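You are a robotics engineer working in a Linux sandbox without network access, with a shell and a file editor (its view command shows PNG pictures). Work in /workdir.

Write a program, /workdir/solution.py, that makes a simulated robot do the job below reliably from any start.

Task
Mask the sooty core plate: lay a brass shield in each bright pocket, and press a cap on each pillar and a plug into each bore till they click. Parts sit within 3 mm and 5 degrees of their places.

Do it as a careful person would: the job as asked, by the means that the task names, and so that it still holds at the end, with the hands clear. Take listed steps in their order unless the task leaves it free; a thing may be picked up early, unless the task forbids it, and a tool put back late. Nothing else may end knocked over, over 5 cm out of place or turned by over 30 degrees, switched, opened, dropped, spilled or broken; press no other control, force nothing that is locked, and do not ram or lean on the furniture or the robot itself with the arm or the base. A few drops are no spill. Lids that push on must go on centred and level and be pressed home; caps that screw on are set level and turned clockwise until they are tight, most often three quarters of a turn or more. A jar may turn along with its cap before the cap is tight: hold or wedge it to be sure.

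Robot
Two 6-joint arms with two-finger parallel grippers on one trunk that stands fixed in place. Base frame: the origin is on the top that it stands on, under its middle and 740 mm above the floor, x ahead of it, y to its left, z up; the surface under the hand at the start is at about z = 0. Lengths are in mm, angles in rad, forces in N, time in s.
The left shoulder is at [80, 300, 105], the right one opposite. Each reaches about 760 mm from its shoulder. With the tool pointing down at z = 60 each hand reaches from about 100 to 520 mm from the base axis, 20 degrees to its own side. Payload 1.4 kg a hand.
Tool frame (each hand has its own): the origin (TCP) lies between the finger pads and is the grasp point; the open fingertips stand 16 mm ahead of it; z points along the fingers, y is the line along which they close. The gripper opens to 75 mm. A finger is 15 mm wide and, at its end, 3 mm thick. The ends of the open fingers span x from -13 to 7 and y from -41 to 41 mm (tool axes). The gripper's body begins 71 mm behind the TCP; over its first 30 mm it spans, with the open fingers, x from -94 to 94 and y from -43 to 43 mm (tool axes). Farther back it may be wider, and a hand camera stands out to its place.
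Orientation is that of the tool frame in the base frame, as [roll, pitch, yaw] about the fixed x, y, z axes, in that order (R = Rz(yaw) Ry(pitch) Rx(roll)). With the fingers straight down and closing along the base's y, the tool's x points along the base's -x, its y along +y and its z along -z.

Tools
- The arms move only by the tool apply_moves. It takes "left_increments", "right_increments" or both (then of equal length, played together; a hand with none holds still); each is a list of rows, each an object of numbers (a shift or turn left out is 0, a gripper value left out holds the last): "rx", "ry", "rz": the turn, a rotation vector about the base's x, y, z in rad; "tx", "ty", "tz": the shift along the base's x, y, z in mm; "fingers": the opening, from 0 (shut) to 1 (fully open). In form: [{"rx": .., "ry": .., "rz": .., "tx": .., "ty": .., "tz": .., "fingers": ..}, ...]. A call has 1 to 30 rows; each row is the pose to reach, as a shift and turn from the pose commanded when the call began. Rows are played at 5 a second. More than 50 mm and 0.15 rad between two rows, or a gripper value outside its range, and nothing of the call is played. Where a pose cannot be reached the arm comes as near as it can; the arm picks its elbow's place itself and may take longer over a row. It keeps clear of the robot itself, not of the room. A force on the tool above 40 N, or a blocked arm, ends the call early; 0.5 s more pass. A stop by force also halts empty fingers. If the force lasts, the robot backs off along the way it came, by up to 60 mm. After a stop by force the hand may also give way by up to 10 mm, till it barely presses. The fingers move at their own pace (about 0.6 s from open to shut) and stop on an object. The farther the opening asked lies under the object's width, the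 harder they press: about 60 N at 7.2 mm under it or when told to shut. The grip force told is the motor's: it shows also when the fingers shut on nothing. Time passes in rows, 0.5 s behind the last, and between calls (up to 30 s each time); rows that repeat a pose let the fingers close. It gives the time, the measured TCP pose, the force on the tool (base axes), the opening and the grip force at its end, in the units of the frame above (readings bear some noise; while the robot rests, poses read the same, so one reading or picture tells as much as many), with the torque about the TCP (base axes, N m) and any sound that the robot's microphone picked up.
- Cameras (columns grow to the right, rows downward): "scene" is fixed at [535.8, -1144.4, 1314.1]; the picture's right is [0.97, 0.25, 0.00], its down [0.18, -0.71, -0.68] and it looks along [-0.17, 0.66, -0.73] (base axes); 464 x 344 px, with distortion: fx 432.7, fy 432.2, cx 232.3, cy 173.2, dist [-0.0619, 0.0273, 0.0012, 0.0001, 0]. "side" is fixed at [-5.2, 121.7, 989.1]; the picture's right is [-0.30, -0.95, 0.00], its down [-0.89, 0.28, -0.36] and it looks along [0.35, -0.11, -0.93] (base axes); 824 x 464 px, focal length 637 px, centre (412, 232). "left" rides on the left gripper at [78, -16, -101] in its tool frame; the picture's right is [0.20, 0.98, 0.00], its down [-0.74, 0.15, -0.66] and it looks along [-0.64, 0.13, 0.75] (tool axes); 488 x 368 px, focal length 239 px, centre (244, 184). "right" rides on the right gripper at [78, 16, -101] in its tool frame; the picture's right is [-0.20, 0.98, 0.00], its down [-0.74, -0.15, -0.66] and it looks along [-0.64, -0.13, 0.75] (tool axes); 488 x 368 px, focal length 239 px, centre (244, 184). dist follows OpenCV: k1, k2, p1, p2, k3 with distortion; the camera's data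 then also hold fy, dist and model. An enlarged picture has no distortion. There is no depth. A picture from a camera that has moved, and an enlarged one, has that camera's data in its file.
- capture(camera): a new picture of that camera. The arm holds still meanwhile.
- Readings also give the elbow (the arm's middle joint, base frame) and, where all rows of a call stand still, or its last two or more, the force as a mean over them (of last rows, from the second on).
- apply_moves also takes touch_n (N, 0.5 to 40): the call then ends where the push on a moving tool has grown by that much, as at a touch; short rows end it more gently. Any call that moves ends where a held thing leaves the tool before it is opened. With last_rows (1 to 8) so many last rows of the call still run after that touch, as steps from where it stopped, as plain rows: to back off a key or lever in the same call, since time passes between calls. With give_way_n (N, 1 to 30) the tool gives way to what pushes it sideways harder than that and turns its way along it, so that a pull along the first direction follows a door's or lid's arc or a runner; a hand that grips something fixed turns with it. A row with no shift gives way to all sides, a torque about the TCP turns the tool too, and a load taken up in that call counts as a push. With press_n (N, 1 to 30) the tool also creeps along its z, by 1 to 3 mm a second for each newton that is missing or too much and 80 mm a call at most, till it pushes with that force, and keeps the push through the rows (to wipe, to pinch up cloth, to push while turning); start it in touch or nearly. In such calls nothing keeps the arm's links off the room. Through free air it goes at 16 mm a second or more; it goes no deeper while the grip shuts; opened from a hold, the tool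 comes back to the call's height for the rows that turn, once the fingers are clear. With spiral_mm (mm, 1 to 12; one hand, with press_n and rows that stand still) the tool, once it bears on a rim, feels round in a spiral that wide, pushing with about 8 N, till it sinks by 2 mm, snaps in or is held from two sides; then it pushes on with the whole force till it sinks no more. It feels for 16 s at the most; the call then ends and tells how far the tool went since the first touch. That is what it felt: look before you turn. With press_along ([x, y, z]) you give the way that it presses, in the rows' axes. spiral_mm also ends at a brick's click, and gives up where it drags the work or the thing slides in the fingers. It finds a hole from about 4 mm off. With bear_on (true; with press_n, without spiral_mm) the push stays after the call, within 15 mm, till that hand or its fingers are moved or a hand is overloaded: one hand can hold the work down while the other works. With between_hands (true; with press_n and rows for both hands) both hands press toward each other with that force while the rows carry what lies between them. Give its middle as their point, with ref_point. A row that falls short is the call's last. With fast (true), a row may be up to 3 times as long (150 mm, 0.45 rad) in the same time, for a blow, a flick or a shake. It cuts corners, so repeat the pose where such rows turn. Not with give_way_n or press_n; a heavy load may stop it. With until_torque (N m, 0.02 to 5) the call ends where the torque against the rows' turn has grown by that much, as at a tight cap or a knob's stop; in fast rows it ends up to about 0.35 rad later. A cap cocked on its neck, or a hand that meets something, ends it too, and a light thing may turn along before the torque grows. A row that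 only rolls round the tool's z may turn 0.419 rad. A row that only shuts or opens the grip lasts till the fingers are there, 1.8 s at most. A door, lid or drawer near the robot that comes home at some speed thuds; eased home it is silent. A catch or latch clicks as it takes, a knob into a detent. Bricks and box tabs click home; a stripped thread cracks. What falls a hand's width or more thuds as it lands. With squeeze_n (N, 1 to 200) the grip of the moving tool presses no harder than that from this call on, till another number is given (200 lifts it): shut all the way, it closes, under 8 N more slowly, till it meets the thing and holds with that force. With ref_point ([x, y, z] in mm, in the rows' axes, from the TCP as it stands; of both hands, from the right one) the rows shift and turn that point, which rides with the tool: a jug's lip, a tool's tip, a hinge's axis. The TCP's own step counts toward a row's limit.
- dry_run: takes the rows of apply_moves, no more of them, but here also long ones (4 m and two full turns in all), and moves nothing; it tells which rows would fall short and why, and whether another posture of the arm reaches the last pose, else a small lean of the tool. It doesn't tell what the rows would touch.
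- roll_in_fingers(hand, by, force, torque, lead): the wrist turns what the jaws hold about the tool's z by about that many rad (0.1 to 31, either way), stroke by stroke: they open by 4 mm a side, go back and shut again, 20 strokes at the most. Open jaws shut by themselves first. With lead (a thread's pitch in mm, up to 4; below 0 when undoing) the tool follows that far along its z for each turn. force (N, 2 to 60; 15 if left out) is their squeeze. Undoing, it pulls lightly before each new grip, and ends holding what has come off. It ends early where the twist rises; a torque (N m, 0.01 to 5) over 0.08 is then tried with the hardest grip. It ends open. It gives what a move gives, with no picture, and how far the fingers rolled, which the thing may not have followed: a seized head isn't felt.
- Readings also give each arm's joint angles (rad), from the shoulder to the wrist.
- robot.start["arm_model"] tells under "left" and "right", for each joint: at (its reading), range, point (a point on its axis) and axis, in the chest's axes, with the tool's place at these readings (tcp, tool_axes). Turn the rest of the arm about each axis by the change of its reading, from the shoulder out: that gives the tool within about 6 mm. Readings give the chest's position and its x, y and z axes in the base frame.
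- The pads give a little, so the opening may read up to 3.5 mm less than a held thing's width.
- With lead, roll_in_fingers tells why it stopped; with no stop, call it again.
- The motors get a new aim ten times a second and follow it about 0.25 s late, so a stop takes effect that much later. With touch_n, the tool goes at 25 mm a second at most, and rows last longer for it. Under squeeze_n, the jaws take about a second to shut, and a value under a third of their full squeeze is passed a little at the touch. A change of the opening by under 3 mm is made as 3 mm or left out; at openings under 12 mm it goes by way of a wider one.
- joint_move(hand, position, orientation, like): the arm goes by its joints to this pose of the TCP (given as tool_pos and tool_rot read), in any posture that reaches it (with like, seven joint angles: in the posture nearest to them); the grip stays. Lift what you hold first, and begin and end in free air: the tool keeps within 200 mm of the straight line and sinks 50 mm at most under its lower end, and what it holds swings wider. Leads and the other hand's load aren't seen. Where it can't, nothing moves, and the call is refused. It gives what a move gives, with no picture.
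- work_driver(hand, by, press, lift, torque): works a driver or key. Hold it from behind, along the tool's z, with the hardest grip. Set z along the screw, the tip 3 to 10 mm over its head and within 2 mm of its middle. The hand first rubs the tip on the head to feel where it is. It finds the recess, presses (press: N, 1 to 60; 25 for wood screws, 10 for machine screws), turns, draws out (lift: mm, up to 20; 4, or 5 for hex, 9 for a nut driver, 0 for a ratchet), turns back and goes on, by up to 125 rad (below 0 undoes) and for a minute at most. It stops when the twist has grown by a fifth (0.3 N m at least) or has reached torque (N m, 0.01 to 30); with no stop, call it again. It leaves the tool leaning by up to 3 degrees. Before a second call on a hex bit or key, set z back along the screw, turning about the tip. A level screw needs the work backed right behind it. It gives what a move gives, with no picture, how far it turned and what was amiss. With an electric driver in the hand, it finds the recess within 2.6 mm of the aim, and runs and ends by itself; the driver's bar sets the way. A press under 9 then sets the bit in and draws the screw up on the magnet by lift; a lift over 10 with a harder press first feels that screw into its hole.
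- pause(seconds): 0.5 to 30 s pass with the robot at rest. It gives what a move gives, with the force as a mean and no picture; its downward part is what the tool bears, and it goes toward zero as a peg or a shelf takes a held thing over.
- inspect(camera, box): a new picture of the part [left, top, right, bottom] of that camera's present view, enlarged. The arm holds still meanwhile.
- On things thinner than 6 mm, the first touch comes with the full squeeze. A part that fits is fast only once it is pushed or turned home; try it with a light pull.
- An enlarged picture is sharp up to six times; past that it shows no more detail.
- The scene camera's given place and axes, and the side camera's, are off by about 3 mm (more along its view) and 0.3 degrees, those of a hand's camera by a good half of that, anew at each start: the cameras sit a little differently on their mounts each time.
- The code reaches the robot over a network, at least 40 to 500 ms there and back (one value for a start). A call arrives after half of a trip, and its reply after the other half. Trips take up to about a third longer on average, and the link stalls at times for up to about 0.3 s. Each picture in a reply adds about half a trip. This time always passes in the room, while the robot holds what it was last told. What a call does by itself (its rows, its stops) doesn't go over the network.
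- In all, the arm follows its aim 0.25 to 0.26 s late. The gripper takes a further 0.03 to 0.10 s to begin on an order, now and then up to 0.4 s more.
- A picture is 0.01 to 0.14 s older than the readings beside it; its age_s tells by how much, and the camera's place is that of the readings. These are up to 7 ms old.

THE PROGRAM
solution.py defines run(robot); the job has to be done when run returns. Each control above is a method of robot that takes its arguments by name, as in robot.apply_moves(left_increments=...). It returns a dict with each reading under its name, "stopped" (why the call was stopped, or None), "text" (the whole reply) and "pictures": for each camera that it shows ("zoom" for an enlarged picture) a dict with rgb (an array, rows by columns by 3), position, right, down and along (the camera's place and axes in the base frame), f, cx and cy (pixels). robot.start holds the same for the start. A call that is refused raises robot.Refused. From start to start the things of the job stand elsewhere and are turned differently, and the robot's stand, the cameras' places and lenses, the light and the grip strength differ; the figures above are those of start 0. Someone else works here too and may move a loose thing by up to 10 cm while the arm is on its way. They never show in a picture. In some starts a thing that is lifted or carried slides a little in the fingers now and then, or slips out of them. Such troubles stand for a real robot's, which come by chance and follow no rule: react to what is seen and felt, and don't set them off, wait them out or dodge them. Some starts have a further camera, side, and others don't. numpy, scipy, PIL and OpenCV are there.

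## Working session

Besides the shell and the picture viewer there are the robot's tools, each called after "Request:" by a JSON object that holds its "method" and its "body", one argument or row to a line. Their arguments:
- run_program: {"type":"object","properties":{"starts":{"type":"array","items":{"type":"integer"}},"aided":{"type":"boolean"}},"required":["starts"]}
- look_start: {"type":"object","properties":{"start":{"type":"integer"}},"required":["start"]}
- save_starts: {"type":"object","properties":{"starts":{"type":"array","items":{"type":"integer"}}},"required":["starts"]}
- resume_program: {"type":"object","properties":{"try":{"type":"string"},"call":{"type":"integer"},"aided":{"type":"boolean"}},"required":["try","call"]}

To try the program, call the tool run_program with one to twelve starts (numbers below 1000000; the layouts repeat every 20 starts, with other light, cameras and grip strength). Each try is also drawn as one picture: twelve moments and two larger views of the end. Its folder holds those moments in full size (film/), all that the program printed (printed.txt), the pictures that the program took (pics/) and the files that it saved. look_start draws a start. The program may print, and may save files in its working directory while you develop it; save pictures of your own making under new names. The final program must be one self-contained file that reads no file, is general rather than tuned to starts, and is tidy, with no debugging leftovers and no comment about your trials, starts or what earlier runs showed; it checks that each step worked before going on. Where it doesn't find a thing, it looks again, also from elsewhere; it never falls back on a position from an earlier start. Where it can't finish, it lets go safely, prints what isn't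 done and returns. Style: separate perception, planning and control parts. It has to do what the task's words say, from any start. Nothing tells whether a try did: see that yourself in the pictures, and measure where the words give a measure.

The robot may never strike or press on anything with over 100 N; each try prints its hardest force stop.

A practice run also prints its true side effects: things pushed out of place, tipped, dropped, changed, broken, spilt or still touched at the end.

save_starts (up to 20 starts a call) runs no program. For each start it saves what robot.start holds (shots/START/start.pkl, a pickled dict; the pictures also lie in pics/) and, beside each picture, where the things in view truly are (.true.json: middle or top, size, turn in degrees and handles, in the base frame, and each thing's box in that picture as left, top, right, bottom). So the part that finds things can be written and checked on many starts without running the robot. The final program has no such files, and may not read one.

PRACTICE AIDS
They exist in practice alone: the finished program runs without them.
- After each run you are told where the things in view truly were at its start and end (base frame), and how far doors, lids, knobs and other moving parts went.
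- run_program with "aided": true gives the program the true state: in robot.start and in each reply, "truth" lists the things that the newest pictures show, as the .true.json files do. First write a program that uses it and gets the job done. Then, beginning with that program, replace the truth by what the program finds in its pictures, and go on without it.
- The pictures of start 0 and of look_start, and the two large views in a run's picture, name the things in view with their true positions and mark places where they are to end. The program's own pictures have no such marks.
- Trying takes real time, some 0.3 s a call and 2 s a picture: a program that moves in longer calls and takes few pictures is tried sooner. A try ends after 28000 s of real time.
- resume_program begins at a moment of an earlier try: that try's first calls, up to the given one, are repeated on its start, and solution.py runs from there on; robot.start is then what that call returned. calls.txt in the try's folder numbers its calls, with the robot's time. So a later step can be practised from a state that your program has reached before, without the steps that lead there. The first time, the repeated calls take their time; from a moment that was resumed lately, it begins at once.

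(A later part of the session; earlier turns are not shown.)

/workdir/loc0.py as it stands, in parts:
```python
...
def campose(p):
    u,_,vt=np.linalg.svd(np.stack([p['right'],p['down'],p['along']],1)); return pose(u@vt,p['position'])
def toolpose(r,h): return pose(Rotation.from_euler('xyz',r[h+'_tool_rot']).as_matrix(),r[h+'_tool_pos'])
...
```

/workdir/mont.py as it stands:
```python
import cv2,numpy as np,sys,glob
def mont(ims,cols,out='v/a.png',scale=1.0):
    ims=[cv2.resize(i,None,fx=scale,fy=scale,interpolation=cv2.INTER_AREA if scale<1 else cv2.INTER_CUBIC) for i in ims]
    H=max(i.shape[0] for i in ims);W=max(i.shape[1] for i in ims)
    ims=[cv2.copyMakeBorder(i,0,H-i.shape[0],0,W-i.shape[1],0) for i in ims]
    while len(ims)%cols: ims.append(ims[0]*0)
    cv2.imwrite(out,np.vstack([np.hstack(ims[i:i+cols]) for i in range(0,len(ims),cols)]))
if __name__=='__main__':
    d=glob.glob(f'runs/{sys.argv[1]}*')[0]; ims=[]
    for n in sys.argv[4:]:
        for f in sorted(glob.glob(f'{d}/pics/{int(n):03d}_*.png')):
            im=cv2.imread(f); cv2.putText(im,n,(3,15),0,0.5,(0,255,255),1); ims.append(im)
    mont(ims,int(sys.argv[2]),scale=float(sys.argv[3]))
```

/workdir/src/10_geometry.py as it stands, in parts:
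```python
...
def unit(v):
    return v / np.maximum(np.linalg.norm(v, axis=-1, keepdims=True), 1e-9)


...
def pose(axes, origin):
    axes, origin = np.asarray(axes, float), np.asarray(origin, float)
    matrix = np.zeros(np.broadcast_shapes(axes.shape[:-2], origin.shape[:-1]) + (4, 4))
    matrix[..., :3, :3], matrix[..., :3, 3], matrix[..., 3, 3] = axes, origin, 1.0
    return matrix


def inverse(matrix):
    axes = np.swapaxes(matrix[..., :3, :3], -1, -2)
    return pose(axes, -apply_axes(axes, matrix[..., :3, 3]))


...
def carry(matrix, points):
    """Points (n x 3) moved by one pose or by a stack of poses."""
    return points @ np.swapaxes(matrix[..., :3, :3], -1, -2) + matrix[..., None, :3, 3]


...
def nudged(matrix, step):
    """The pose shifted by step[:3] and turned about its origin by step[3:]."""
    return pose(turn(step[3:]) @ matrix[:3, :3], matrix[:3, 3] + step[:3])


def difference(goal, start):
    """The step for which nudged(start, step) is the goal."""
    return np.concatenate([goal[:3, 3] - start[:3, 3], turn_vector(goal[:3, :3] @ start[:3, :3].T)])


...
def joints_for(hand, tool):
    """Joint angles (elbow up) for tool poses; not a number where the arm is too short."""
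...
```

View /workdir/v/a.png

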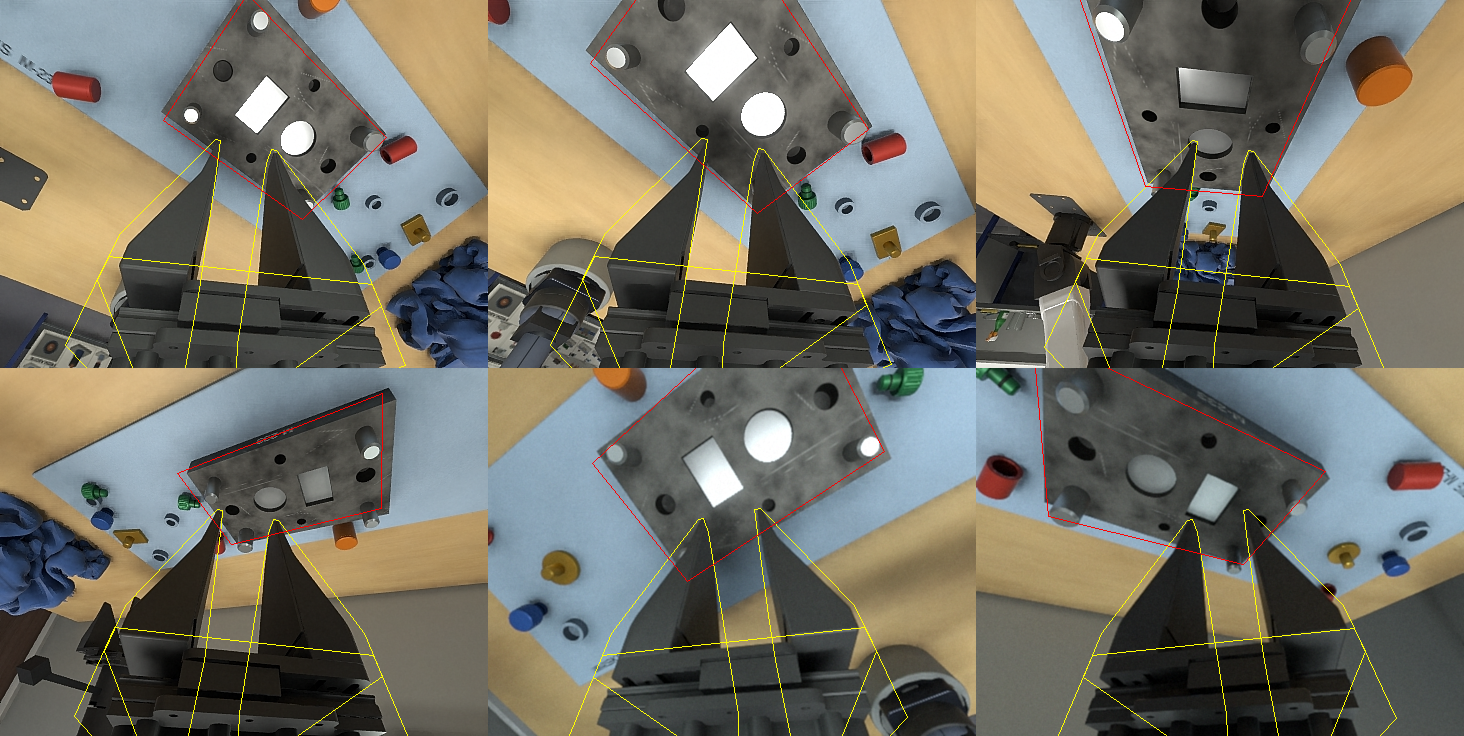

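```bash
cd /workdir; cat > src/00_head.py <<'E'
"""Mask the sooty core plate: shields into the pockets, plugs into the bores, caps onto the pillars."""

from dataclasses import dataclass, field

import cv2
import numpy as np
from scipy.spatial import ConvexHull
from scipy.spatial.transform import Rotation
E
cat > src/20_shapes.py <<'E'
# ----------------------------------------------------------------------------
# Shapes of the hand, the fixture and the parts.  The work frame lies on the
# table under the plate's middle, x across the plate, y along it, z up.
# ----------------------------------------------------------------------------


class Convex:
    """A convex solid, kept as its corners and its face planes."""

    def __init__(self, corners, planes=None):
        self.corners = np.asarray(corners, float)
        if planes is None:
            planes = np.unique(ConvexHull(self.corners).equations.round(5), axis=0)
        self.planes = planes

    def moved(self, matrix):
        normals = self.planes[:, :3] @ matrix[:3, :3].T
        planes = np.column_stack([normals, self.planes[:, 3] - normals @ matrix[:3, 3]])
        return Convex(carry(matrix, self.corners), planes)

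    def hides(self, eye, points, margin=0.0):
        """Which points the solid, grown by the margin, hides from the eye."""
        start = self.planes[:, :3] @ eye + self.planes[:, 3] - margin
        rate = (points - eye) @ self.planes[:, :3].T
        share = -start / np.where(abs(rate) < 1e-9, 1e-9, rate)
        enter = np.where(rate <= -1e-9, share, 0.0).max(1)
        leave = np.where(rate > -1e-9, share, 1.0).min(1)
        return np.maximum(enter, 0.0) < np.minimum(leave, 1.0)


def circle(radius, height, centre=(0.0, 0.0), count=36):
    angles = np.arange(count) * 2 * np.pi / count
    return np.column_stack([centre[0] + radius * np.cos(angles), centre[1] + radius * np.sin(angles),
                            np.full(count, float(height))])


def rectangle(half, height, centre=(0.0, 0.0)):
    signs = np.array([[1, 1], [-1, 1], [-1, -1], [1, -1]], float)
    return np.column_stack([signs * half + centre, np.full(4, float(height))])


def turned(profile, centre=(0.0, 0.0), count=36):
    return Convex(np.vstack([circle(r, z, centre, count) for r, z in profile]))


def block(half, low, high, centre=(0.0, 0.0)):
    return Convex(np.vstack([rectangle(half, low, centre), rectangle(half, high, centre)]))


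BOARD_HALF, BOARD_TOP = np.array([130.0, 330.0]), 12.0
PLATE_HALF, PLATE_TOP = np.array([70.0, 105.0]), 36.0
PILLAR_TOP, PILLAR_CHAMFER = 66.0, 1.8
POCKET_FLOOR = 31.0
RING_TOP = 22.0
RINGS = ((-60.0, 268.0, 9.7, 13.2), (75.0, -275.0, 9.7, 13.2),
         (0.0, -188.0, 6.2, 9.7), (-75.0, -275.0, 6.2, 9.7))
PILLARS = ((48.0, 80.0, 8.0), (-48.0, 80.0, 8.0), (-48.0, -80.0, 8.0), (48.0, -80.0, 11.0))
BORES = ((50.0, 0.0, 6.2), (-50.0, 0.0, 6.2), (0.0, 80.0, 9.7), (0.0, -80.0, 9.7))
ROUND_POCKET = (0.0, -28.0, 20.5)
OBLONG_POCKET = (0.0, 28.0, np.array([25.5, 16.5]))

BOARD = block(BOARD_HALF, 0.0, BOARD_TOP)
PLATE = block(PLATE_HALF, BOARD_TOP, PLATE_TOP)
PILLAR_SOLIDS = [turned([(r, PLATE_TOP), (r, PILLAR_TOP)], (x, y), 12) for x, y, r in PILLARS]

# Cuts through one finger: z, least x, greatest x and thickness, in the tool frame.
FINGER_CUTS = ((16, -4, 6, 3), (0, -19, 7, 6), (-20, -38, 8, 11), (-35, -55, 9, 17),
               (-50, -93, 9, 25), (-66, -94, 9, 27))
FINGERS = [Convex([(x, sense * y, z) for z, back, front, thick in FINGER_CUTS
                   for x in (back, front) for y in (0, thick)]) for sense in (1, -1)]
PALM = block((52.0, 45.0), -86.0, -64.0, (-43.0, 0.0))


def hand_solids(tool, gap):
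    slides = [tool @ pose(np.eye(3), (0.0, sense * gap / 2, 0.0)) for sense in (1, -1)]
    return [finger.moved(slide) for finger, slide in zip(FINGERS, slides)] + [PALM.moved(tool)]
E
cat > src/30_edges.py <<'E'
# ----------------------------------------------------------------------------
# Perception: fitting the edges of a known shape to pictures
# ----------------------------------------------------------------------------


class Picture:
    """One picture with its lens; the camera's pose is kept apart, as it has to be found."""

    def __init__(self, data):
        self.rgb = np.ascontiguousarray(data["rgb"][..., :3], np.float32)
        self.f = float(data["f"])
        self.centre = np.array([data["cx"], data["cy"]], float) - 0.5
        self.size = np.array(self.rgb.shape[1::-1], float)
        left, _, right = np.linalg.svd(np.stack([data["right"], data["down"], data["along"]], 1))
        self.told_pose = pose(left @ right, data["position"])

    def project(self, camera, points):
        local = (points - camera[:3, 3]) @ camera[:3, :3]
        return self.f * local[..., :2] / np.maximum(local[..., 2:], 1e-3) + self.centre

    def rays(self, camera, pixels):
        flat = (np.asarray(pixels, float) - self.centre) / self.f
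        return np.concatenate([flat, np.ones(flat.shape[:-1] + (1,))], -1) @ camera[:3, :3].T

    def contains(self, pixels, border=0.0):
        return np.all((pixels >= border) & (pixels <= self.size - 1 - border), -1)

    def colours_at(self, pixels):
        pixels = np.clip(pixels, -9.0, 9999.0).astype(np.float32)
        return cv2.remap(self.rgb, pixels[..., 0], pixels[..., 1], cv2.INTER_LINEAR,
                         borderMode=cv2.BORDER_REPLICATE)


@dataclass
class Edges:
    """Points on edges.  The colour mix `rise` grows from an edge's left to its right side."""

    points: np.ndarray
    tangents: np.ndarray
    rise: np.ndarray
    group: np.ndarray

    def __getitem__(self, keep):
        return Edges(self.points[keep], self.tangents[keep], self.rise[keep], self.group[keep])

    def __len__(self):
        return len(self.points)

    @staticmethod
    def joined(pieces):
        names = ("points", "tangents", "rise", "group")
        return Edges(*(np.concatenate([getattr(piece, name) for piece in pieces]) for name in names))

    def unhidden(self, eye, solids, margin):
        keep = np.ones(len(self), bool)
        for solid in solids:
            keep &= ~solid.hides(eye, self.points, margin)
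        return self[keep]


def loop_edges(corners, spacing, rise, group=0):
    """Points along a closed line that runs counter-clockwise as the camera sees it."""
    sides = np.roll(corners, -1, 0) - corners
    ends = np.cumsum(np.linalg.norm(sides, axis=1))
    count = max(int(ends[-1] / spacing), 8)
    way = (np.arange(count) + 0.5) * ends[-1] / count
    index = np.searchsorted(ends, way)
    tangents = unit(sides)[index]
    points = corners[index] + sides[index] - tangents * (ends[index] - way)[:, None]
    return Edges(points, tangents, np.tile(np.asarray(rise, float), (count, 1)), np.full(count, group))


def outline_edges(solid, eye, spacing, rise, group=0):
    """The outline of a convex solid as seen from the eye."""
    towards = solid.corners - eye
    ahead = unit(unit(towards).mean(0))
    if (towards @ ahead).min() < 1.0:
        ahead = -UP
    across = unit(np.cross(ahead, (0.37, 0.61, 0.23)))
    flat = towards @ np.column_stack([across, np.cross(across, ahead)]) / (towards @ ahead)[:, None]
    order = cv2.convexHull((1000 * flat).astype(np.float32), returnPoints=False)[:, 0]
    return loop_edges(solid.corners[order], spacing, rise, group)


def edge_normals(picture, camera, edges):
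    pixels = picture.project(camera, edges.points)
    along = unit(picture.project(camera, edges.points + 0.1 * edges.tangents) - pixels)
    return pixels, np.column_stack([-along[:, 1], along[:, 0]])


def edge_strengths(picture, pixels, normals, rise, reach):
    """The signed contrast across each edge, for every shift from -reach to reach pixels."""
    offsets = np.arange(-reach - 1, reach + 2)
    line = pixels[:, None] + offsets[None, :, None] * normals[:, None]
    aside = np.column_stack([normals[:, 1], -normals[:, 0]])[:, None]
    colours = sum(picture.colours_at(line + k * aside) for k in (-1, 0, 1)) / 3
    value = np.einsum("nkc,nc->nk", colours, rise)
    slope = (value[:, 2:] - value[:, :-2]) * picture.contains(line[:, 1:-1], 1.0)
    light = colours.mean(2)
    return slope, slope / ((light[:, 2:] + light[:, :-2]) / 2 + 25.0)


def match_edges(picture, camera, edges, reach):
    """For each edge point in view: how far off its edge lies (pixels) and how clear it is."""
    pixels, normals = edge_normals(picture, camera, edges)
    seen = picture.contains(pixels, 3.0)
    edges, pixels, normals = edges[seen], pixels[seen], normals[seen]
    if not len(edges):
        return edges, normals, np.zeros(0), np.zeros(0)
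    slope, contrast = edge_strengths(picture, pixels, normals, edges.rise, reach + 1)
    before, middle, after = slope[:, :-2], slope[:, 1:-1], slope[:, 2:]
    clear = np.where((middle >= before) & (middle > after), np.clip(contrast[:, 1:-1], 0, 0.6), 0.0)
    offsets = np.arange(-reach, reach + 1)
    best = np.argmax(np.sqrt(clear) * np.exp(-0.5 * (offsets / reach) ** 2), 1)
    rows = np.arange(len(best))
    bend = np.minimum(before + after - 2 * middle, -1e-6)[rows, best]
    fine = np.clip(0.5 * (before - after)[rows, best] / bend, -0.5, 0.5)
    return edges, normals, offsets[best] + fine, np.clip((clear[rows, best] - 0.04) / 0.12, 0.0, 1.0)


def point_rates(picture, camera, points, normals):
    """How far (pixels) an edge moves along its normal for each mm that its point moves."""
    local = (points - camera[:3, 3]) @ camera[:3, :3]
    inward = -np.sum(normals * local[:, :2], 1) / local[:, 2]
    return np.column_stack([normals, inward]) @ camera[:3, :3].T * (picture.f / local[:, 2:])


def robust_step(rates, misses, clear, groups, tolerance, prior, pull):
    """A least-squares step that ignores stray edges; one group counts as a few points at most."""
    weights, step = clear, np.zeros(rates.shape[1])
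    crowd = 1.0 + np.bincount(groups, clear)[groups] / 12.0
    for _ in range(4):
        weights = clear / (1.0 + ((misses - rates @ step) / tolerance) ** 2) ** 2
        weighted = rates.T * (weights / crowd / tolerance**2)
        information = weighted @ rates
        step = np.linalg.solve(information + prior, weighted @ misses + prior @ pull)
    return step, information, weights
E
cat > src/40_fixture.py <<'E'
# ----------------------------------------------------------------------------
# Perception: where a hand's camera is, from the board and the plate
# ----------------------------------------------------------------------------

BRIGHTER = np.full(3, 1 / 3)
WARMER = np.array([0.7, 0.0, -0.7])


def rim_edges(corners, eye, spacing, group, depth, focal):
    """The rim of a hollow, with the width (pixels) of the wall seen under each point."""
    edges = loop_edges(corners, spacing, BRIGHTER, group)
    sight = edges.points - eye
    outward = np.cross(edges.tangents, UP)
    return edges, focal * depth * np.sum(outward * sight, 1) / np.sum(sight**2, 1)


def fixture_edges(eye, focal, filled, with_board=True):
    """The edges of the plate (and board) that show from the eye; filled places are left out."""
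    pieces = [outline_edges(PLATE, eye, 4.0, BRIGHTER, 0)]
    top, wall = rim_edges(rectangle(PLATE_HALF, PLATE_TOP), eye, 4.0, 4, PLATE_TOP - BOARD_TOP, focal)
    top.rise[:] = -0.6 * BRIGHTER - WARMER
    pieces.append(top[wall < -4.0])
    for edges in pieces:
        edges.group += np.round(np.arctan2(edges.tangents[:, 1], edges.tangents[:, 0]) * 2 / np.pi).astype(int) % 4
    for i, (x, y, radius) in enumerate(BORES):
        if (x, y) not in filled:
            pieces.append(loop_edges(circle(radius, PLATE_TOP, (x, y)), 2.0, BRIGHTER, 8 + i))
    for i, (x, y, size) in enumerate((ROUND_POCKET, OBLONG_POCKET)):
        if (x, y) not in filled:
            corners = (rectangle if i else circle)(size, PLATE_TOP, (x, y))
            rim, wall = rim_edges(corners, eye, 3.0, 12 + i, PLATE_TOP - POCKET_FLOOR, focal)
            floor = Edges(rim.points - np.outer(wall > 0, UP) * (PLATE_TOP - POCKET_FLOOR),
                          rim.tangents, -rim.rise, rim.group)
            pieces += [rim[wall > 4.0], floor[(wall < 0.0) | (wall > 3.0)]]
    edges = Edges.joined(pieces)
    if with_board:
        pieces = [outline_edges(BOARD, eye, 7.0, WARMER, 14)]
        heading = np.arctan2(pieces[0].tangents[:, 1], pieces[0].tangents[:, 0])
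        pieces[0].group += np.round(heading * 2 / np.pi).astype(int) % 4
        for i, (x, y, inner, outer) in enumerate(RINGS):
            rim, wall = rim_edges(circle(inner, RING_TOP, (x, y)), eye, 2.5, 18 + i, 10.0, focal)
            brim, side = rim_edges(circle(outer, RING_TOP, (x, y)), eye, 2.5, 18 + i, 10.0, focal)
            brim.rise *= -1
            pieces += [rim[wall > 2.0], brim[side < -2.0]]
        edges = Edges.joined([edges, Edges.joined(pieces).unhidden(eye, [PLATE], 3.0)])
    tops = [loop_edges(circle(r - PILLAR_CHAMFER, PILLAR_TOP, (x, y)), 2.0, -BRIGHTER, 22 + i)
            for i, (x, y, r) in enumerate(PILLARS) if (x, y) not in filled]
    edges = Edges.joined([edges.unhidden(eye, PILLAR_SOLIDS, 2.0)] + tops)
    return edges[abs(edges.tangents[:, 2]) < 0.5]


def best_camera_turn(picture, camera, edges, reach):
    """The small turn of the camera under which the most edges fall on edges of the picture."""
    pixels, normals = edge_normals(picture, camera, edges)
    seen = picture.contains(pixels, 3.0)
    if seen.sum() < 15:
        return camera
    edges, pixels, normals = edges[seen], pixels[seen], normals[seen]
    span = 2 * reach + 4
    contrast = edge_strengths(picture, pixels, normals, edges.rise, span)[1]
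    contrast = cv2.dilate(np.clip(contrast, 0.0, 0.3).astype(np.float32), np.ones((1, 3)))
    contrast = cv2.blur(contrast, (3, 1)) / np.sqrt(1.0 + np.bincount(edges.group)[edges.group] / 12.0)[:, None]
    rates = np.cross(point_rates(picture, camera, edges.points, normals), edges.points - camera[:3, 3])
    grid = np.arange(-reach, reach + 1, 2.0 + reach // 20) / picture.f
    turns = np.stack(np.meshgrid(grid, grid, grid[len(grid) // 2 % 2::2]), -1).reshape(-1, 3) @ camera[:3, :3].T
    index = np.clip(np.rint(turns @ rates.T).astype(np.int32) + span, 0, 2 * span)
    scores = contrast[np.arange(len(edges)), index].sum(1)
    scores *= 1.0 - 0.05 * np.sum(turns**2, 1) * (picture.f / reach) ** 2
    return nudged(camera, np.concatenate([np.zeros(3), turns[np.argmax(scores)]]))


@dataclass
class CameraFit:
    camera: np.ndarray
    information: np.ndarray
    matched: float
    share: float


def fit_camera(pictures, guess, doubt, solids, filled=(), with_board=True, reach=12):
    """Refine the camera's pose; `doubt` is the covariance of the guess, `solids` hide edges."""
    prior = np.linalg.inv(doubt)

    def visible(camera, picture, margin):
        edges = fixture_edges(camera[:3, 3], picture.f, filled, with_board)
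        ahead = (edges.points - camera[:3, 3]) @ camera[:3, 2] > 30.0
        edges = edges[ahead & picture.contains(picture.project(camera, edges.points), -margin)]
        return edges.unhidden(camera[:3, 3], solids(camera), 2.5)

    camera = best_camera_turn(pictures[0], guess, visible(guess, pictures[0], 0), reach)
    information, weights, views = np.zeros((6, 6)), np.zeros(1), []
    for stage, (span, tolerance) in enumerate(((8, 3.0), (6, 2.0), (4, 1.2), (3, 0.8), (3, 0.6), (3, 0.6))):
        if stage % 2 == 0:
            views = [(picture, visible(camera, picture, 8)) for picture in pictures[:1 if stage < 2 else None]]
        rows = []
        for picture, edges in views:
            scale = np.sqrt(picture.f / pictures[0].f)
            edges, normals, misses, clear = match_edges(picture, camera, edges, int(span * scale))
            rates = point_rates(picture, camera, edges.points, normals)
            rates = np.column_stack([-rates, np.cross(rates, edges.points - camera[:3, 3])])
            rows.append((rates / scale, misses / scale, clear, edges.group))
        rates, misses, clear, groups = (np.concatenate(column) for column in zip(*rows))
        if len(misses) < 10:
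            return CameraFit(guess, np.zeros((6, 6)), 0.0, 0.0)
        step, information, weights = robust_step(rates, misses, clear, groups, tolerance, prior,
                                                 difference(guess, camera))
        camera = nudged(camera, step)
    return CameraFit(camera, information, weights.sum(), weights.mean())
E
cat > dev.py <<'E'
import glob,pickle,time,sys
for _f in sorted(glob.glob('/workdir/src/[0-9]*.py')): exec(compile(open(_f).read(),_f,'exec'))
from mont import mont
np.set_printoptions(precision=3,suppress=True,linewidth=200)
def load(run): return pickle.load(open(glob.glob(f'/workdir/runs/{run}*')[0]+'/log.pkl','rb'))
def toolpose(r,h): return pose(Rotation.from_euler('xyz',r[h+'_tool_rot']).as_matrix(),r[h+'_tool_pos'])
def draw(pic,camera,edges,s=1,match=True,im=None):
    if im is None: im=cv2.resize(pic.rgb[...,::-1].astype(np.uint8),None,fx=s,fy=s,interpolation=cv2.INTER_CUBIC)
    e,n,m,c=match_edges(pic,camera,edges,3)
    for uv,mm,cc in zip(pic.project(camera,e.points),m,c):
        col=(0,255,0) if abs(mm)<1 and cc>.3 else (0,0,255)
        cv2.circle(im,tuple((((uv+.5)*s-.5)*16).round().astype(int).tolist()),10,col,-1,cv2.LINE_AA,4)
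    return im
E
cat > loc1.py <<'E'
from dev import *
out={}; ims=[]
for run in ['004_start0','004_start5','004_start18']:
    L=load(run); c=[t for t in L[0][2]['truth'] if 'plate' in t['name']][0]['centre']; W=inverse(pose(np.eye(3),[c[0],c[1],0]))
    rec=[]
    for i,(n,k,r) in enumerate(L):
        if n!='capture': continue
        h=k['camera']; pics=[Picture(r['pictures'][h]),Picture(L[i+1][2]['pictures']['zoom'])]
        T=toolpose(L[i-1][2],h); M=inverse(T)@pics[0].told_pose; gap=L[i-1][2][h+'_finger_gap']
        g=W@pics[0].told_pose; t=time.time()
        sol=lambda cam:hand_solids(cam@inverse(M),gap)
        f=fit_camera(pics,g,np.diag([10,10,10,.05,.05,.05])**2,sol,reach=30)
        d=difference(f.camera@inverse(M),W@T)
        if run=='004_start5': print(i,h,d[:3],np.degrees(d[3:]),round(f.matched),round(f.share,2),round(time.time()-t,2),np.sqrt(np.diag(np.linalg.inv(f.information+1e-6*np.eye(6))))[:3])
        rec.append(dict(h=h,T=T,M=M,fit=f,pics=pics,gap=gap,W=W,q=joints_for(h,T),qprev=[joints_for(h,toolpose(x[2],h)) for x in L[:i-1] if h+'_tool_pos' in x[2]][-1],force=L[i-1][2][h+'_force']))
        if run=='004_start5' and len(rec)%6==1:
            for p in pics: ims.append(draw(p,f.camera,fixture_edges(f.camera[:3,3],p.f,()).unhidden(f.camera[:3,3],sol(f.camera),2.5)))
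    out[run]=rec; print(run,np.array([r['fit'].share for r in rec]).round(2))
pickle.dump({k:[{**r,'fit':r['fit'].__dict__,'pics':None} for r in v] for k,v in out.items()},open('loc1.pkl','wb'))
mont(ims,4)
E
python3 loc1.py
```

```text
004_start0 [0.66 0.56 0.7  0.61 0.52 0.52 0.61 0.35 0.56 0.65 0.68 0.68 0.75 0.76 0.67 0.84 0.66 0.74 0.6  0.53 0.57 0.75 0.42 0.59 0.69 0.66 0.57 0.56 0.55 0.62 0.7  0.61]
3 left [-6.07  -0.447 -4.249] [-1.801 -0.058  1.286] 558 0.73 0.07 [0.743 0.3   0.283]
6 left [-6.112 -0.977 -4.809] [-1.644 -0.22   1.172] 387 0.68 0.04 [0.604 0.26  0.184]
9 left [-5.854 -1.977 -4.192] [-1.646  0.26   0.856] 325 0.62 0.03 [0.523 0.281 0.223]
12 left [-5.445 -2.63  -2.583] [-1.293 -0.14   0.714] 349 0.56 0.04 [0.503 0.243 0.337]
15 left [-4.098 -3.11  -1.231] [-1.29  -0.136  0.546] 393 0.59 0.04 [0.332 0.157 0.249]
18 left [-3.97  -3.33  -1.375] [-1.493 -0.292  0.839] 407 0.58 0.04 [0.357 0.196 0.304]
21 left [-3.27  -3.132  0.296] [-1.544  0.039  0.804] 344 0.42 0.05 [0.509 0.348 0.495]
24 left [-3.476 -3.99  -1.494] [-1.735 -0.158  0.626] 572 0.63 0.05 [0.268 0.262 0.337]
27 left [-5.201 -5.063 -1.493] [-1.689  0.136  0.471] 544 0.59 0.06 [0.421 0.505 0.52 ]
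30 left [-3.795 -4.237 -1.46 ] [-1.861 -0.351  0.525] 617 0.65 0.05 [0.267 0.304 0.325]
33 left [-2.478 -4.033 -1.939] [-1.719 -0.317  0.787] 466 0.6 0.04 [0.239 0.291 0.314]
36 left [-1.1   -3.711 -1.334] [-1.878 -0.511  1.008] 368 0.48 0.04 [0.258 0.256 0.28 ]
39 left [ 1.572 -0.943  0.467] [-1.267 -0.746  0.826] 414 0.77 0.03 [0.625 0.831 0.294]
42 left [ 1.32  -1.988  0.018] [-1.664 -0.303  1.137] 330 0.72 0.03 [0.625 0.681 0.381]
45 left [-0.367 -1.263  0.329] [-1.67  -1.099  0.813] 360 0.68 0.03 [0.801 0.726 0.335]
48 left [ 1.645 -1.312  0.116] [-1.355 -0.301  0.819] 368 0.82 0.03 [0.887 1.085 0.35 ]
54 right [1.072 5.535 0.663] [-0.627 -1.032  3.534] 440 0.57 0.05 [0.391 0.22  0.351]
57 right [ 0.149  6.047 -0.912] [-1.703 -0.263  3.583] 419 0.68 0.04 [0.423 0.21  0.182]
60 right [-0.753  7.551 -2.553] [-1.679 -0.917  3.535] 393 0.71 0.03 [0.459 0.264 0.163]
63 right [ 0.861  5.977 -0.776] [-0.762 -0.846  4.022] 330 0.55 0.04 [0.337 0.221 0.281]
66 right [ 0.661  5.441 -0.688] [-0.532 -2.231  3.679] 415 0.53 0.05 [0.415 0.224 0.377]
69 right [ 3.594  3.029 -0.72 ] [-0.229 -2.081  3.062] 355 0.51 0.04 [0.337 0.204 0.324]
72 right [ 1.889 -0.255 -2.703] [-1.628 -1.798  3.618] 440 0.6 0.05 [0.229 0.272 0.252]
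75 right [ 0.257 -0.351 -0.07 ] [-2.432 -1.82   3.553] 444 0.53 0.05 [0.288 0.3   0.373]
78 right [ 1.624 -0.958 -2.536] [-2.055 -1.86   3.572] 397 0.52 0.05 [0.212 0.273 0.247]
81 right [ 0.606 -0.316 -2.04 ] [-1.768 -1.468  3.869] 432 0.6 0.04 [0.21  0.321 0.257]
84 right [ 1.007 -1.447 -1.092] [-2.768 -1.605  3.311] 432 0.52 0.05 [0.159 0.3   0.26 ]
87 right [-1.266 -0.581 -1.199] [-2.155 -1.277  3.805] 415 0.54 0.05 [0.206 0.307 0.27 ]
90 right [-3.894  0.598 -3.352] [-0.326 -2.085  3.658] 392 0.73 0.03 [0.736 0.387 0.251]
93 right [-2.303 -1.032 -2.132] [-1.208 -1.575  3.614] 335 0.62 0.03 [0.383 0.21  0.209]
96 right [-4.49   1.071 -4.123] [-0.881 -1.596  3.875] 348 0.71 0.03 [0.658 0.683 0.289]
99 right [-5.678  1.139 -3.133] [-1.294 -1.905  3.767] 337 0.64 0.03 [0.589 0.754 0.364]
004_start5 [0.73 0.68 0.62 0.56 0.59 0.58 0.42 0.63 0.59 0.65 0.6  0.48 0.77 0.72 0.68 0.82 0.57 0.68 0.71 0.55 0.53 0.51 0.6  0.53 0.52 0.6  0.52 0.54 0.73 0.62 0.71 0.64]
004_start18 [0.61 0.56 0.65 0.62 0.52 0.54 0.38 0.56 0.52 0.58 0.64 0.57 0.58 0.57 0.5  0.51 0.64 0.57 0.56 0.49 0.51 0.51 0.56 0.53 0.61 0.64 0.5  0.47 0.54 0.58 0.57 0.57]
```

View /workdir/v/a.png

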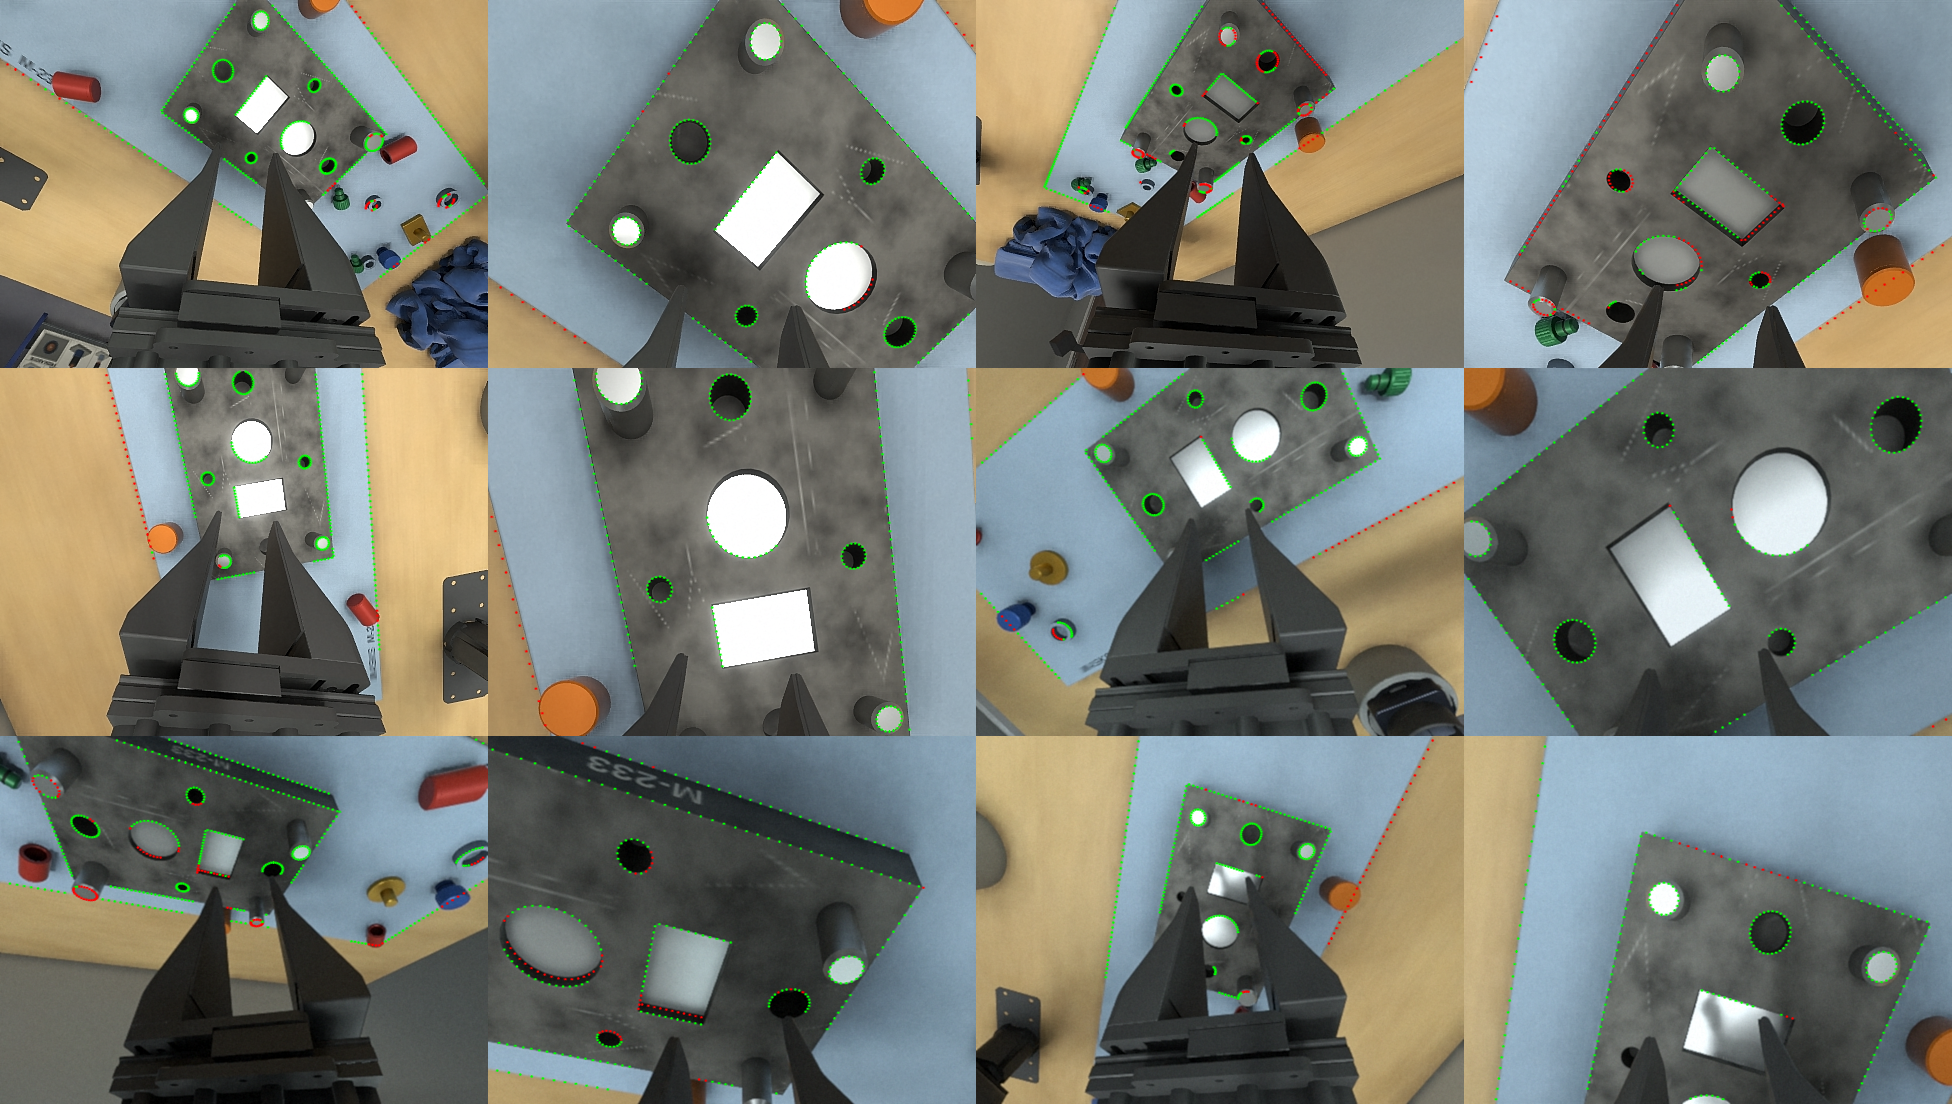

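```bash
cd /workdir; cat > ba.py <<'E'
from dev import *
def views(runs):
    for run in runs:
        L=load(run); c=[t for t in L[0][2]['truth'] if 'plate' in t['name']][0]['centre']; W=inverse(pose(np.eye(3),[c[0],c[1],0]))
        for i,(n,k,r) in enumerate(L):
            if n!='capture': continue
            h=k['camera']; pics=[Picture(r['pictures'][h]),Picture(L[i+1][2]['pictures']['zoom'])]
            T=toolpose(L[i-1][2],h); M=inverse(T)@pics[0].told_pose; gap=L[i-1][2][h+'_finger_gap']
            sol=lambda cam:hand_solids(cam@inverse(M),gap)
            f=fit_camera(pics,W@pics[0].told_pose,np.diag([10,10,10,.05,.05,.05])**2,sol,reach=30)
            yield pics,f,sol(f.camera)
keys={}; data=[]
for pics,f,sol in views(['004_start0','004_start5','004_start18']):
    rows=[]
    for p in pics:
        e=fixture_edges(f.camera[:3,3],p.f,()).unhidden(f.camera[:3,3],sol,2.5)
        e=e[(e.points-f.camera[:3,3])@f.camera[:3,2]>30]
        e,n,m,c=match_edges(p,f.camera,e,int(sys.argv[1]))
        r=point_rates(p,f.camera,e.points,n)
        A=np.column_stack([-r,np.cross(r,e.points-f.camera[:3,3])])
        out=np.cross(e.tangents,UP)
        B=np.column_stack([r,np.sum(r*out,1)])
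        k=[keys.setdefault((int(g),round(z,1)),len(keys)) for g,z in zip(e.group,e.points[:,2])]
        rows.append((A,B,m,c,np.array(k,int)))
    data.append([np.concatenate(x) for x in zip(*rows)])
K=len(keys); th=np.zeros(4*K); xs=[np.zeros(6) for d in data]
pr=np.zeros((K,4))+1/3.**2
for (g,z),k in keys.items():
    if g<8 or 14<=g<18: pr[k,:2]=1e6
    if g<8 and z==PLATE_TOP: pr[k,2]=1e6
    if 8<=g<12: pr[k,:3]=1e6
for it in range(12):
    tol=max(.5,3*.7**it); H=np.diag(pr.ravel()); b=np.zeros(4*K); keep=[]; res=[[] for _ in range(K)]
    for (A,B,m,c,k),x in zip(data,xs):
        BB=np.zeros((len(m),4*K)); BB[np.arange(len(m))[:,None],4*k[:,None]+np.arange(4)]=B
        r=m-A@x-BB@th; w=c/(1+(r/tol)**2)**2
        for kk,rr,cc in zip(k,r,c): res[kk].append((rr,cc))
        Haa=np.linalg.inv(A.T*w@A+np.eye(6)*1e-4); Hab=A.T*w@BB; ba=A.T*w@m
        H+=BB.T*w@BB-Hab.T@Haa@Hab; b+=BB.T*w@m-Hab.T@Haa@ba; keep.append((Haa,Hab,ba))
    th=np.linalg.solve(H,b); xs=[Haa@(ba-Hab@th) for Haa,Hab,ba in keep]
for key,k in sorted(keys.items()):
    r=np.array(res[k]); print(key,th[4*k:4*k+4].round(2),len(r),'clear',r[:,1].mean().round(2),'mad',np.median(abs(r[r[:,1]>.3,0])).round(2))
E
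python3 ba.py 8
```

```text
(0, np.float64(12.0)) [ 0.    0.    0.87 -0.01] 387 clear 0.97 mad 0.12
(0, np.float64(36.0)) [ 0.    0.   -0.   -0.07] 2235 clear 0.98 mad 0.1
(1, np.float64(36.0)) [-0.    0.   -0.   -0.01] 5214 clear 0.97 mad 0.11
(2, np.float64(12.0)) [0.   0.   0.98 0.07] 603 clear 0.92 mad 0.12
(2, np.float64(36.0)) [-0.   -0.   -0.   -0.01] 2557 clear 0.95 mad 0.09
(3, np.float64(12.0)) [-0.    0.    0.95  0.03] 3472 clear 1.0 mad 0.12
(3, np.float64(36.0)) [ 0.    0.   -0.   -0.01] 3335 clear 0.99 mad 0.11
(4, np.float64(36.0)) [-0.    0.   -0.   -0.16] 239 clear 0.88 mad 0.12
(6, np.float64(36.0)) [ 0.   -0.   -0.   -0.07] 442 clear 0.78 mad 0.13
(7, np.float64(36.0)) [ 0.   0.  -0.  -0.1] 3290 clear 0.94 mad 0.14
(8, np.float64(36.0)) [-0.   -0.    0.   -0.18] 2777 clear 1.0 mad 0.29
(9, np.float64(36.0)) [-0.    0.    0.   -0.23] 3150 clear 1.0 mad 0.26
(10, np.float64(36.0)) [ 0.   -0.    0.   -0.17] 4112 clear 1.0 mad 0.24
(11, np.float64(36.0)) [ 0.    0.    0.   -0.23] 3454 clear 1.0 mad 0.26
(12, np.float64(31.0)) [ 0.08 -0.05 -0.99 -0.65] 1432 clear 1.0 mad 0.18
(12, np.float64(36.0)) [-0.02  0.01  0.07 -0.08] 3970 clear 0.96 mad 0.17
(13, np.float64(31.0)) [ 0.06  0.06 -1.08 -0.56] 1892 clear 0.97 mad 0.2
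(13, np.float64(36.0)) [-0.02 -0.01  0.   -0.03] 5082 clear 0.9 mad 0.16
(14, np.float64(12.0)) [ 0.    0.    0.39 -1.91] 838 clear 0.93 mad 0.11
(15, np.float64(12.0)) [-0.   -0.    0.02 -1.04] 4832 clear 0.96 mad 0.09
(16, np.float64(12.0)) [ 0.   -0.   -0.01 -1.25] 489 clear 0.89 mad 0.09
(17, np.float64(0.0)) [ 0.   -0.    2.67 -0.17] 531 clear 0.98 mad 0.13
(17, np.float64(12.0)) [ 0.   -0.   -1.3  -0.22] 3213 clear 0.99 mad 0.07
(18, np.float64(22.0)) [-0.02  1.78 -0.18  0.93] 299 clear 1.0 mad 0.11
(19, np.float64(22.0)) [ 5.08 -0.14 -0.36  0.54] 737 clear 0.99 mad 0.26
(20, np.float64(22.0)) [ 4.34 -1.8   0.06  0.37] 756 clear 0.97 mad 0.29
(21, np.float64(22.0)) [ 5.26 -0.11 -0.54 -0.23] 244 clear 0.96 mad 0.29
(22, np.float64(66.0)) [-0.02 -0.    0.45 -0.12] 1964 clear 0.82 mad 0.42
(23, np.float64(66.0)) [-0.05  0.01  0.29 -0.12] 2277 clear 0.95 mad 0.19
(24, np.float64(66.0)) [-0.03 -0.01  0.36 -0.12] 1977 clear 0.82 mad 0.47
(25, np.float64(66.0)) [ 0.01 -0.01  0.32 -0.11] 1788 clear 0.81 mad 0.47
```

```bash
cd /workdir; python3 - <<'E'
import re
s=open('src/20_shapes.py').read()
s=s.replace('''RINGS = ((-60.0, 268.0, 9.7, 13.2), (75.0, -275.0, 9.7, 13.2),
         (0.0, -188.0, 6.2, 9.7), (-75.0, -275.0, 6.2, 9.7))''','''RINGS = ((-60.0, 270.0, 10.0, 14.0), (80.0, -275.0, 10.0, 14.0),
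         (5.0, -190.0, 6.5, 10.5), (-70.0, -275.0, 6.5, 10.5))''')
s=s.replace("POCKET_FLOOR = 31.0","POCKET_FLOOR = 30.0")
s=s.replace("BOARD = block(BOARD_HALF, 0.0, BOARD_TOP)","""BOARD = Convex(np.vstack([rectangle(BOARD_HALF - inset, z) for inset, z in
                          ((3, 0), (0.9, 0.9), (0, 3), (0, 9), (0.9, 11.1), (3, 12))]))""")
s=s.replace("PLATE = block(PLATE_HALF, BOARD_TOP, PLATE_TOP)","PLATE = block(PLATE_HALF, BOARD_TOP + 0.9, PLATE_TOP)")
open('src/20_shapes.py','w').write(s)
E
python3 ba.py 4 | sed 's/np.float64//' | awk '$(NF-4)>100' | tail -36; python3 loc1.py | tail -3
```

```text
(0, (12.9)) [-0.   -0.   -0.02  0.01] 387 clear 0.97 mad 0.11
(0, (36.0)) [-0.    0.   -0.   -0.05] 2233 clear 0.98 mad 0.1
(1, (36.0)) [ 0.   -0.   -0.    0.02] 5135 clear 0.97 mad 0.1
(2, (12.9)) [-0.   0.   0.2  0.1] 613 clear 0.92 mad 0.12
(2, (36.0)) [ 0.  0. -0.  0.] 2562 clear 0.95 mad 0.09
(3, (12.9)) [-0.    0.    0.04  0.02] 3472 clear 1.0 mad 0.1
(3, (36.0)) [ 0.    0.   -0.   -0.02] 3329 clear 0.99 mad 0.1
(4, (36.0)) [-0.    0.   -0.   -0.14] 239 clear 0.88 mad 0.13
(6, (36.0)) [-0.   -0.   -0.   -0.06] 440 clear 0.72 mad 0.13
(7, (36.0)) [ 0.    0.   -0.   -0.07] 3280 clear 0.93 mad 0.11
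(8, (36.0)) [-0.   -0.    0.   -0.16] 2774 clear 1.0 mad 0.29
(9, (36.0)) [-0.    0.    0.   -0.23] 3150 clear 1.0 mad 0.27
(10, (36.0)) [ 0.   -0.    0.   -0.16] 4109 clear 1.0 mad 0.24
(11, (36.0)) [ 0.    0.    0.   -0.23] 3457 clear 1.0 mad 0.26
(12, (30.0)) [ 0.07 -0.05 -0.03 -0.6 ] 1794 clear 1.0 mad 0.2
(12, (36.0)) [-0.01  0.01  0.05 -0.07] 4269 clear 0.96 mad 0.17
(13, (30.0)) [ 0.04  0.06 -0.12 -0.51] 2377 clear 0.96 mad 0.2
(13, (36.0)) [-0.01 -0.01 -0.   -0.02] 5456 clear 0.9 mad 0.16
(14, (11.1)) [ 0.    0.    1.02 -0.7 ] 575 clear 0.89 mad 0.1
(14, (12.0)) [-0.   -0.    0.63  0.63] 264 clear 0.91 mad 0.11
(15, (9.0)) [-0.   -0.    1.63 -0.45] 410 clear 0.95 mad 0.1
(15, (11.1)) [-0.    0.    0.88 -0.1 ] 4330 clear 0.95 mad 0.08
(16, (11.1)) [-0.   -0.    0.82 -0.3 ] 393 clear 0.82 mad 0.09
(17, (0.9)) [-0.    0.    1.48  0.63] 191 clear 0.95 mad 0.13
(17, (3.0)) [ 0.    0.    0.14 -0.13] 346 clear 1.0 mad 0.13
(17, (9.0)) [ 0.    0.    0.73 -0.07] 975 clear 0.99 mad 0.07
(17, (11.1)) [-0.    0.    0.27  0.16] 2245 clear 0.98 mad 0.07
(18, (22.0)) [ 0.04 -0.13 -0.05  0.4 ] 313 clear 1.0 mad 0.09
(19, (22.0)) [ 0.15 -0.32 -0.18  0.51] 761 clear 1.0 mad 0.13
(20, (22.0)) [-0.04  0.15  0.05  0.3 ] 811 clear 1.0 mad 0.14
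(21, (22.0)) [ 0.09 -0.48 -0.38  0.48] 277 clear 1.0 mad 0.17
(22, (66.0)) [-0.04  0.01  0.47 -0.11] 1957 clear 0.71 mad 0.23
(23, (66.0)) [-0.05  0.02  0.27 -0.12] 2268 clear 0.9 mad 0.17
(24, (66.0)) [-0.03 -0.03  0.33 -0.12] 1975 clear 0.72 mad 0.29
(25, (66.0)) [ 0.01 -0.02  0.31 -0.11] 1785 clear 0.72 mad 0.3
99 right [-4.498  0.766 -3.236] [-1.123 -1.403  3.913] 380 0.72 0.03 [0.48  0.664 0.267]
004_start5 [0.85 0.82 0.74 0.69 0.7  0.68 0.41 0.7  0.71 0.7  0.63 0.52 0.83 0.73 0.8  0.89 0.61 0.71 0.73 0.61 0.57 0.55 0.61 0.61 0.55 0.63 0.56 0.64 0.8  0.65 0.79 0.72]
004_start18 [0.62 0.57 0.68 0.66 0.55 0.55 0.34 0.64 0.54 0.61 0.61 0.6  0.58 0.61 0.58 0.61 0.65 0.64 0.55 0.6  0.61 0.59 0.54 0.55 0.64 0.64 0.49 0.54 0.64 0.59 0.56 0.6 ]
```

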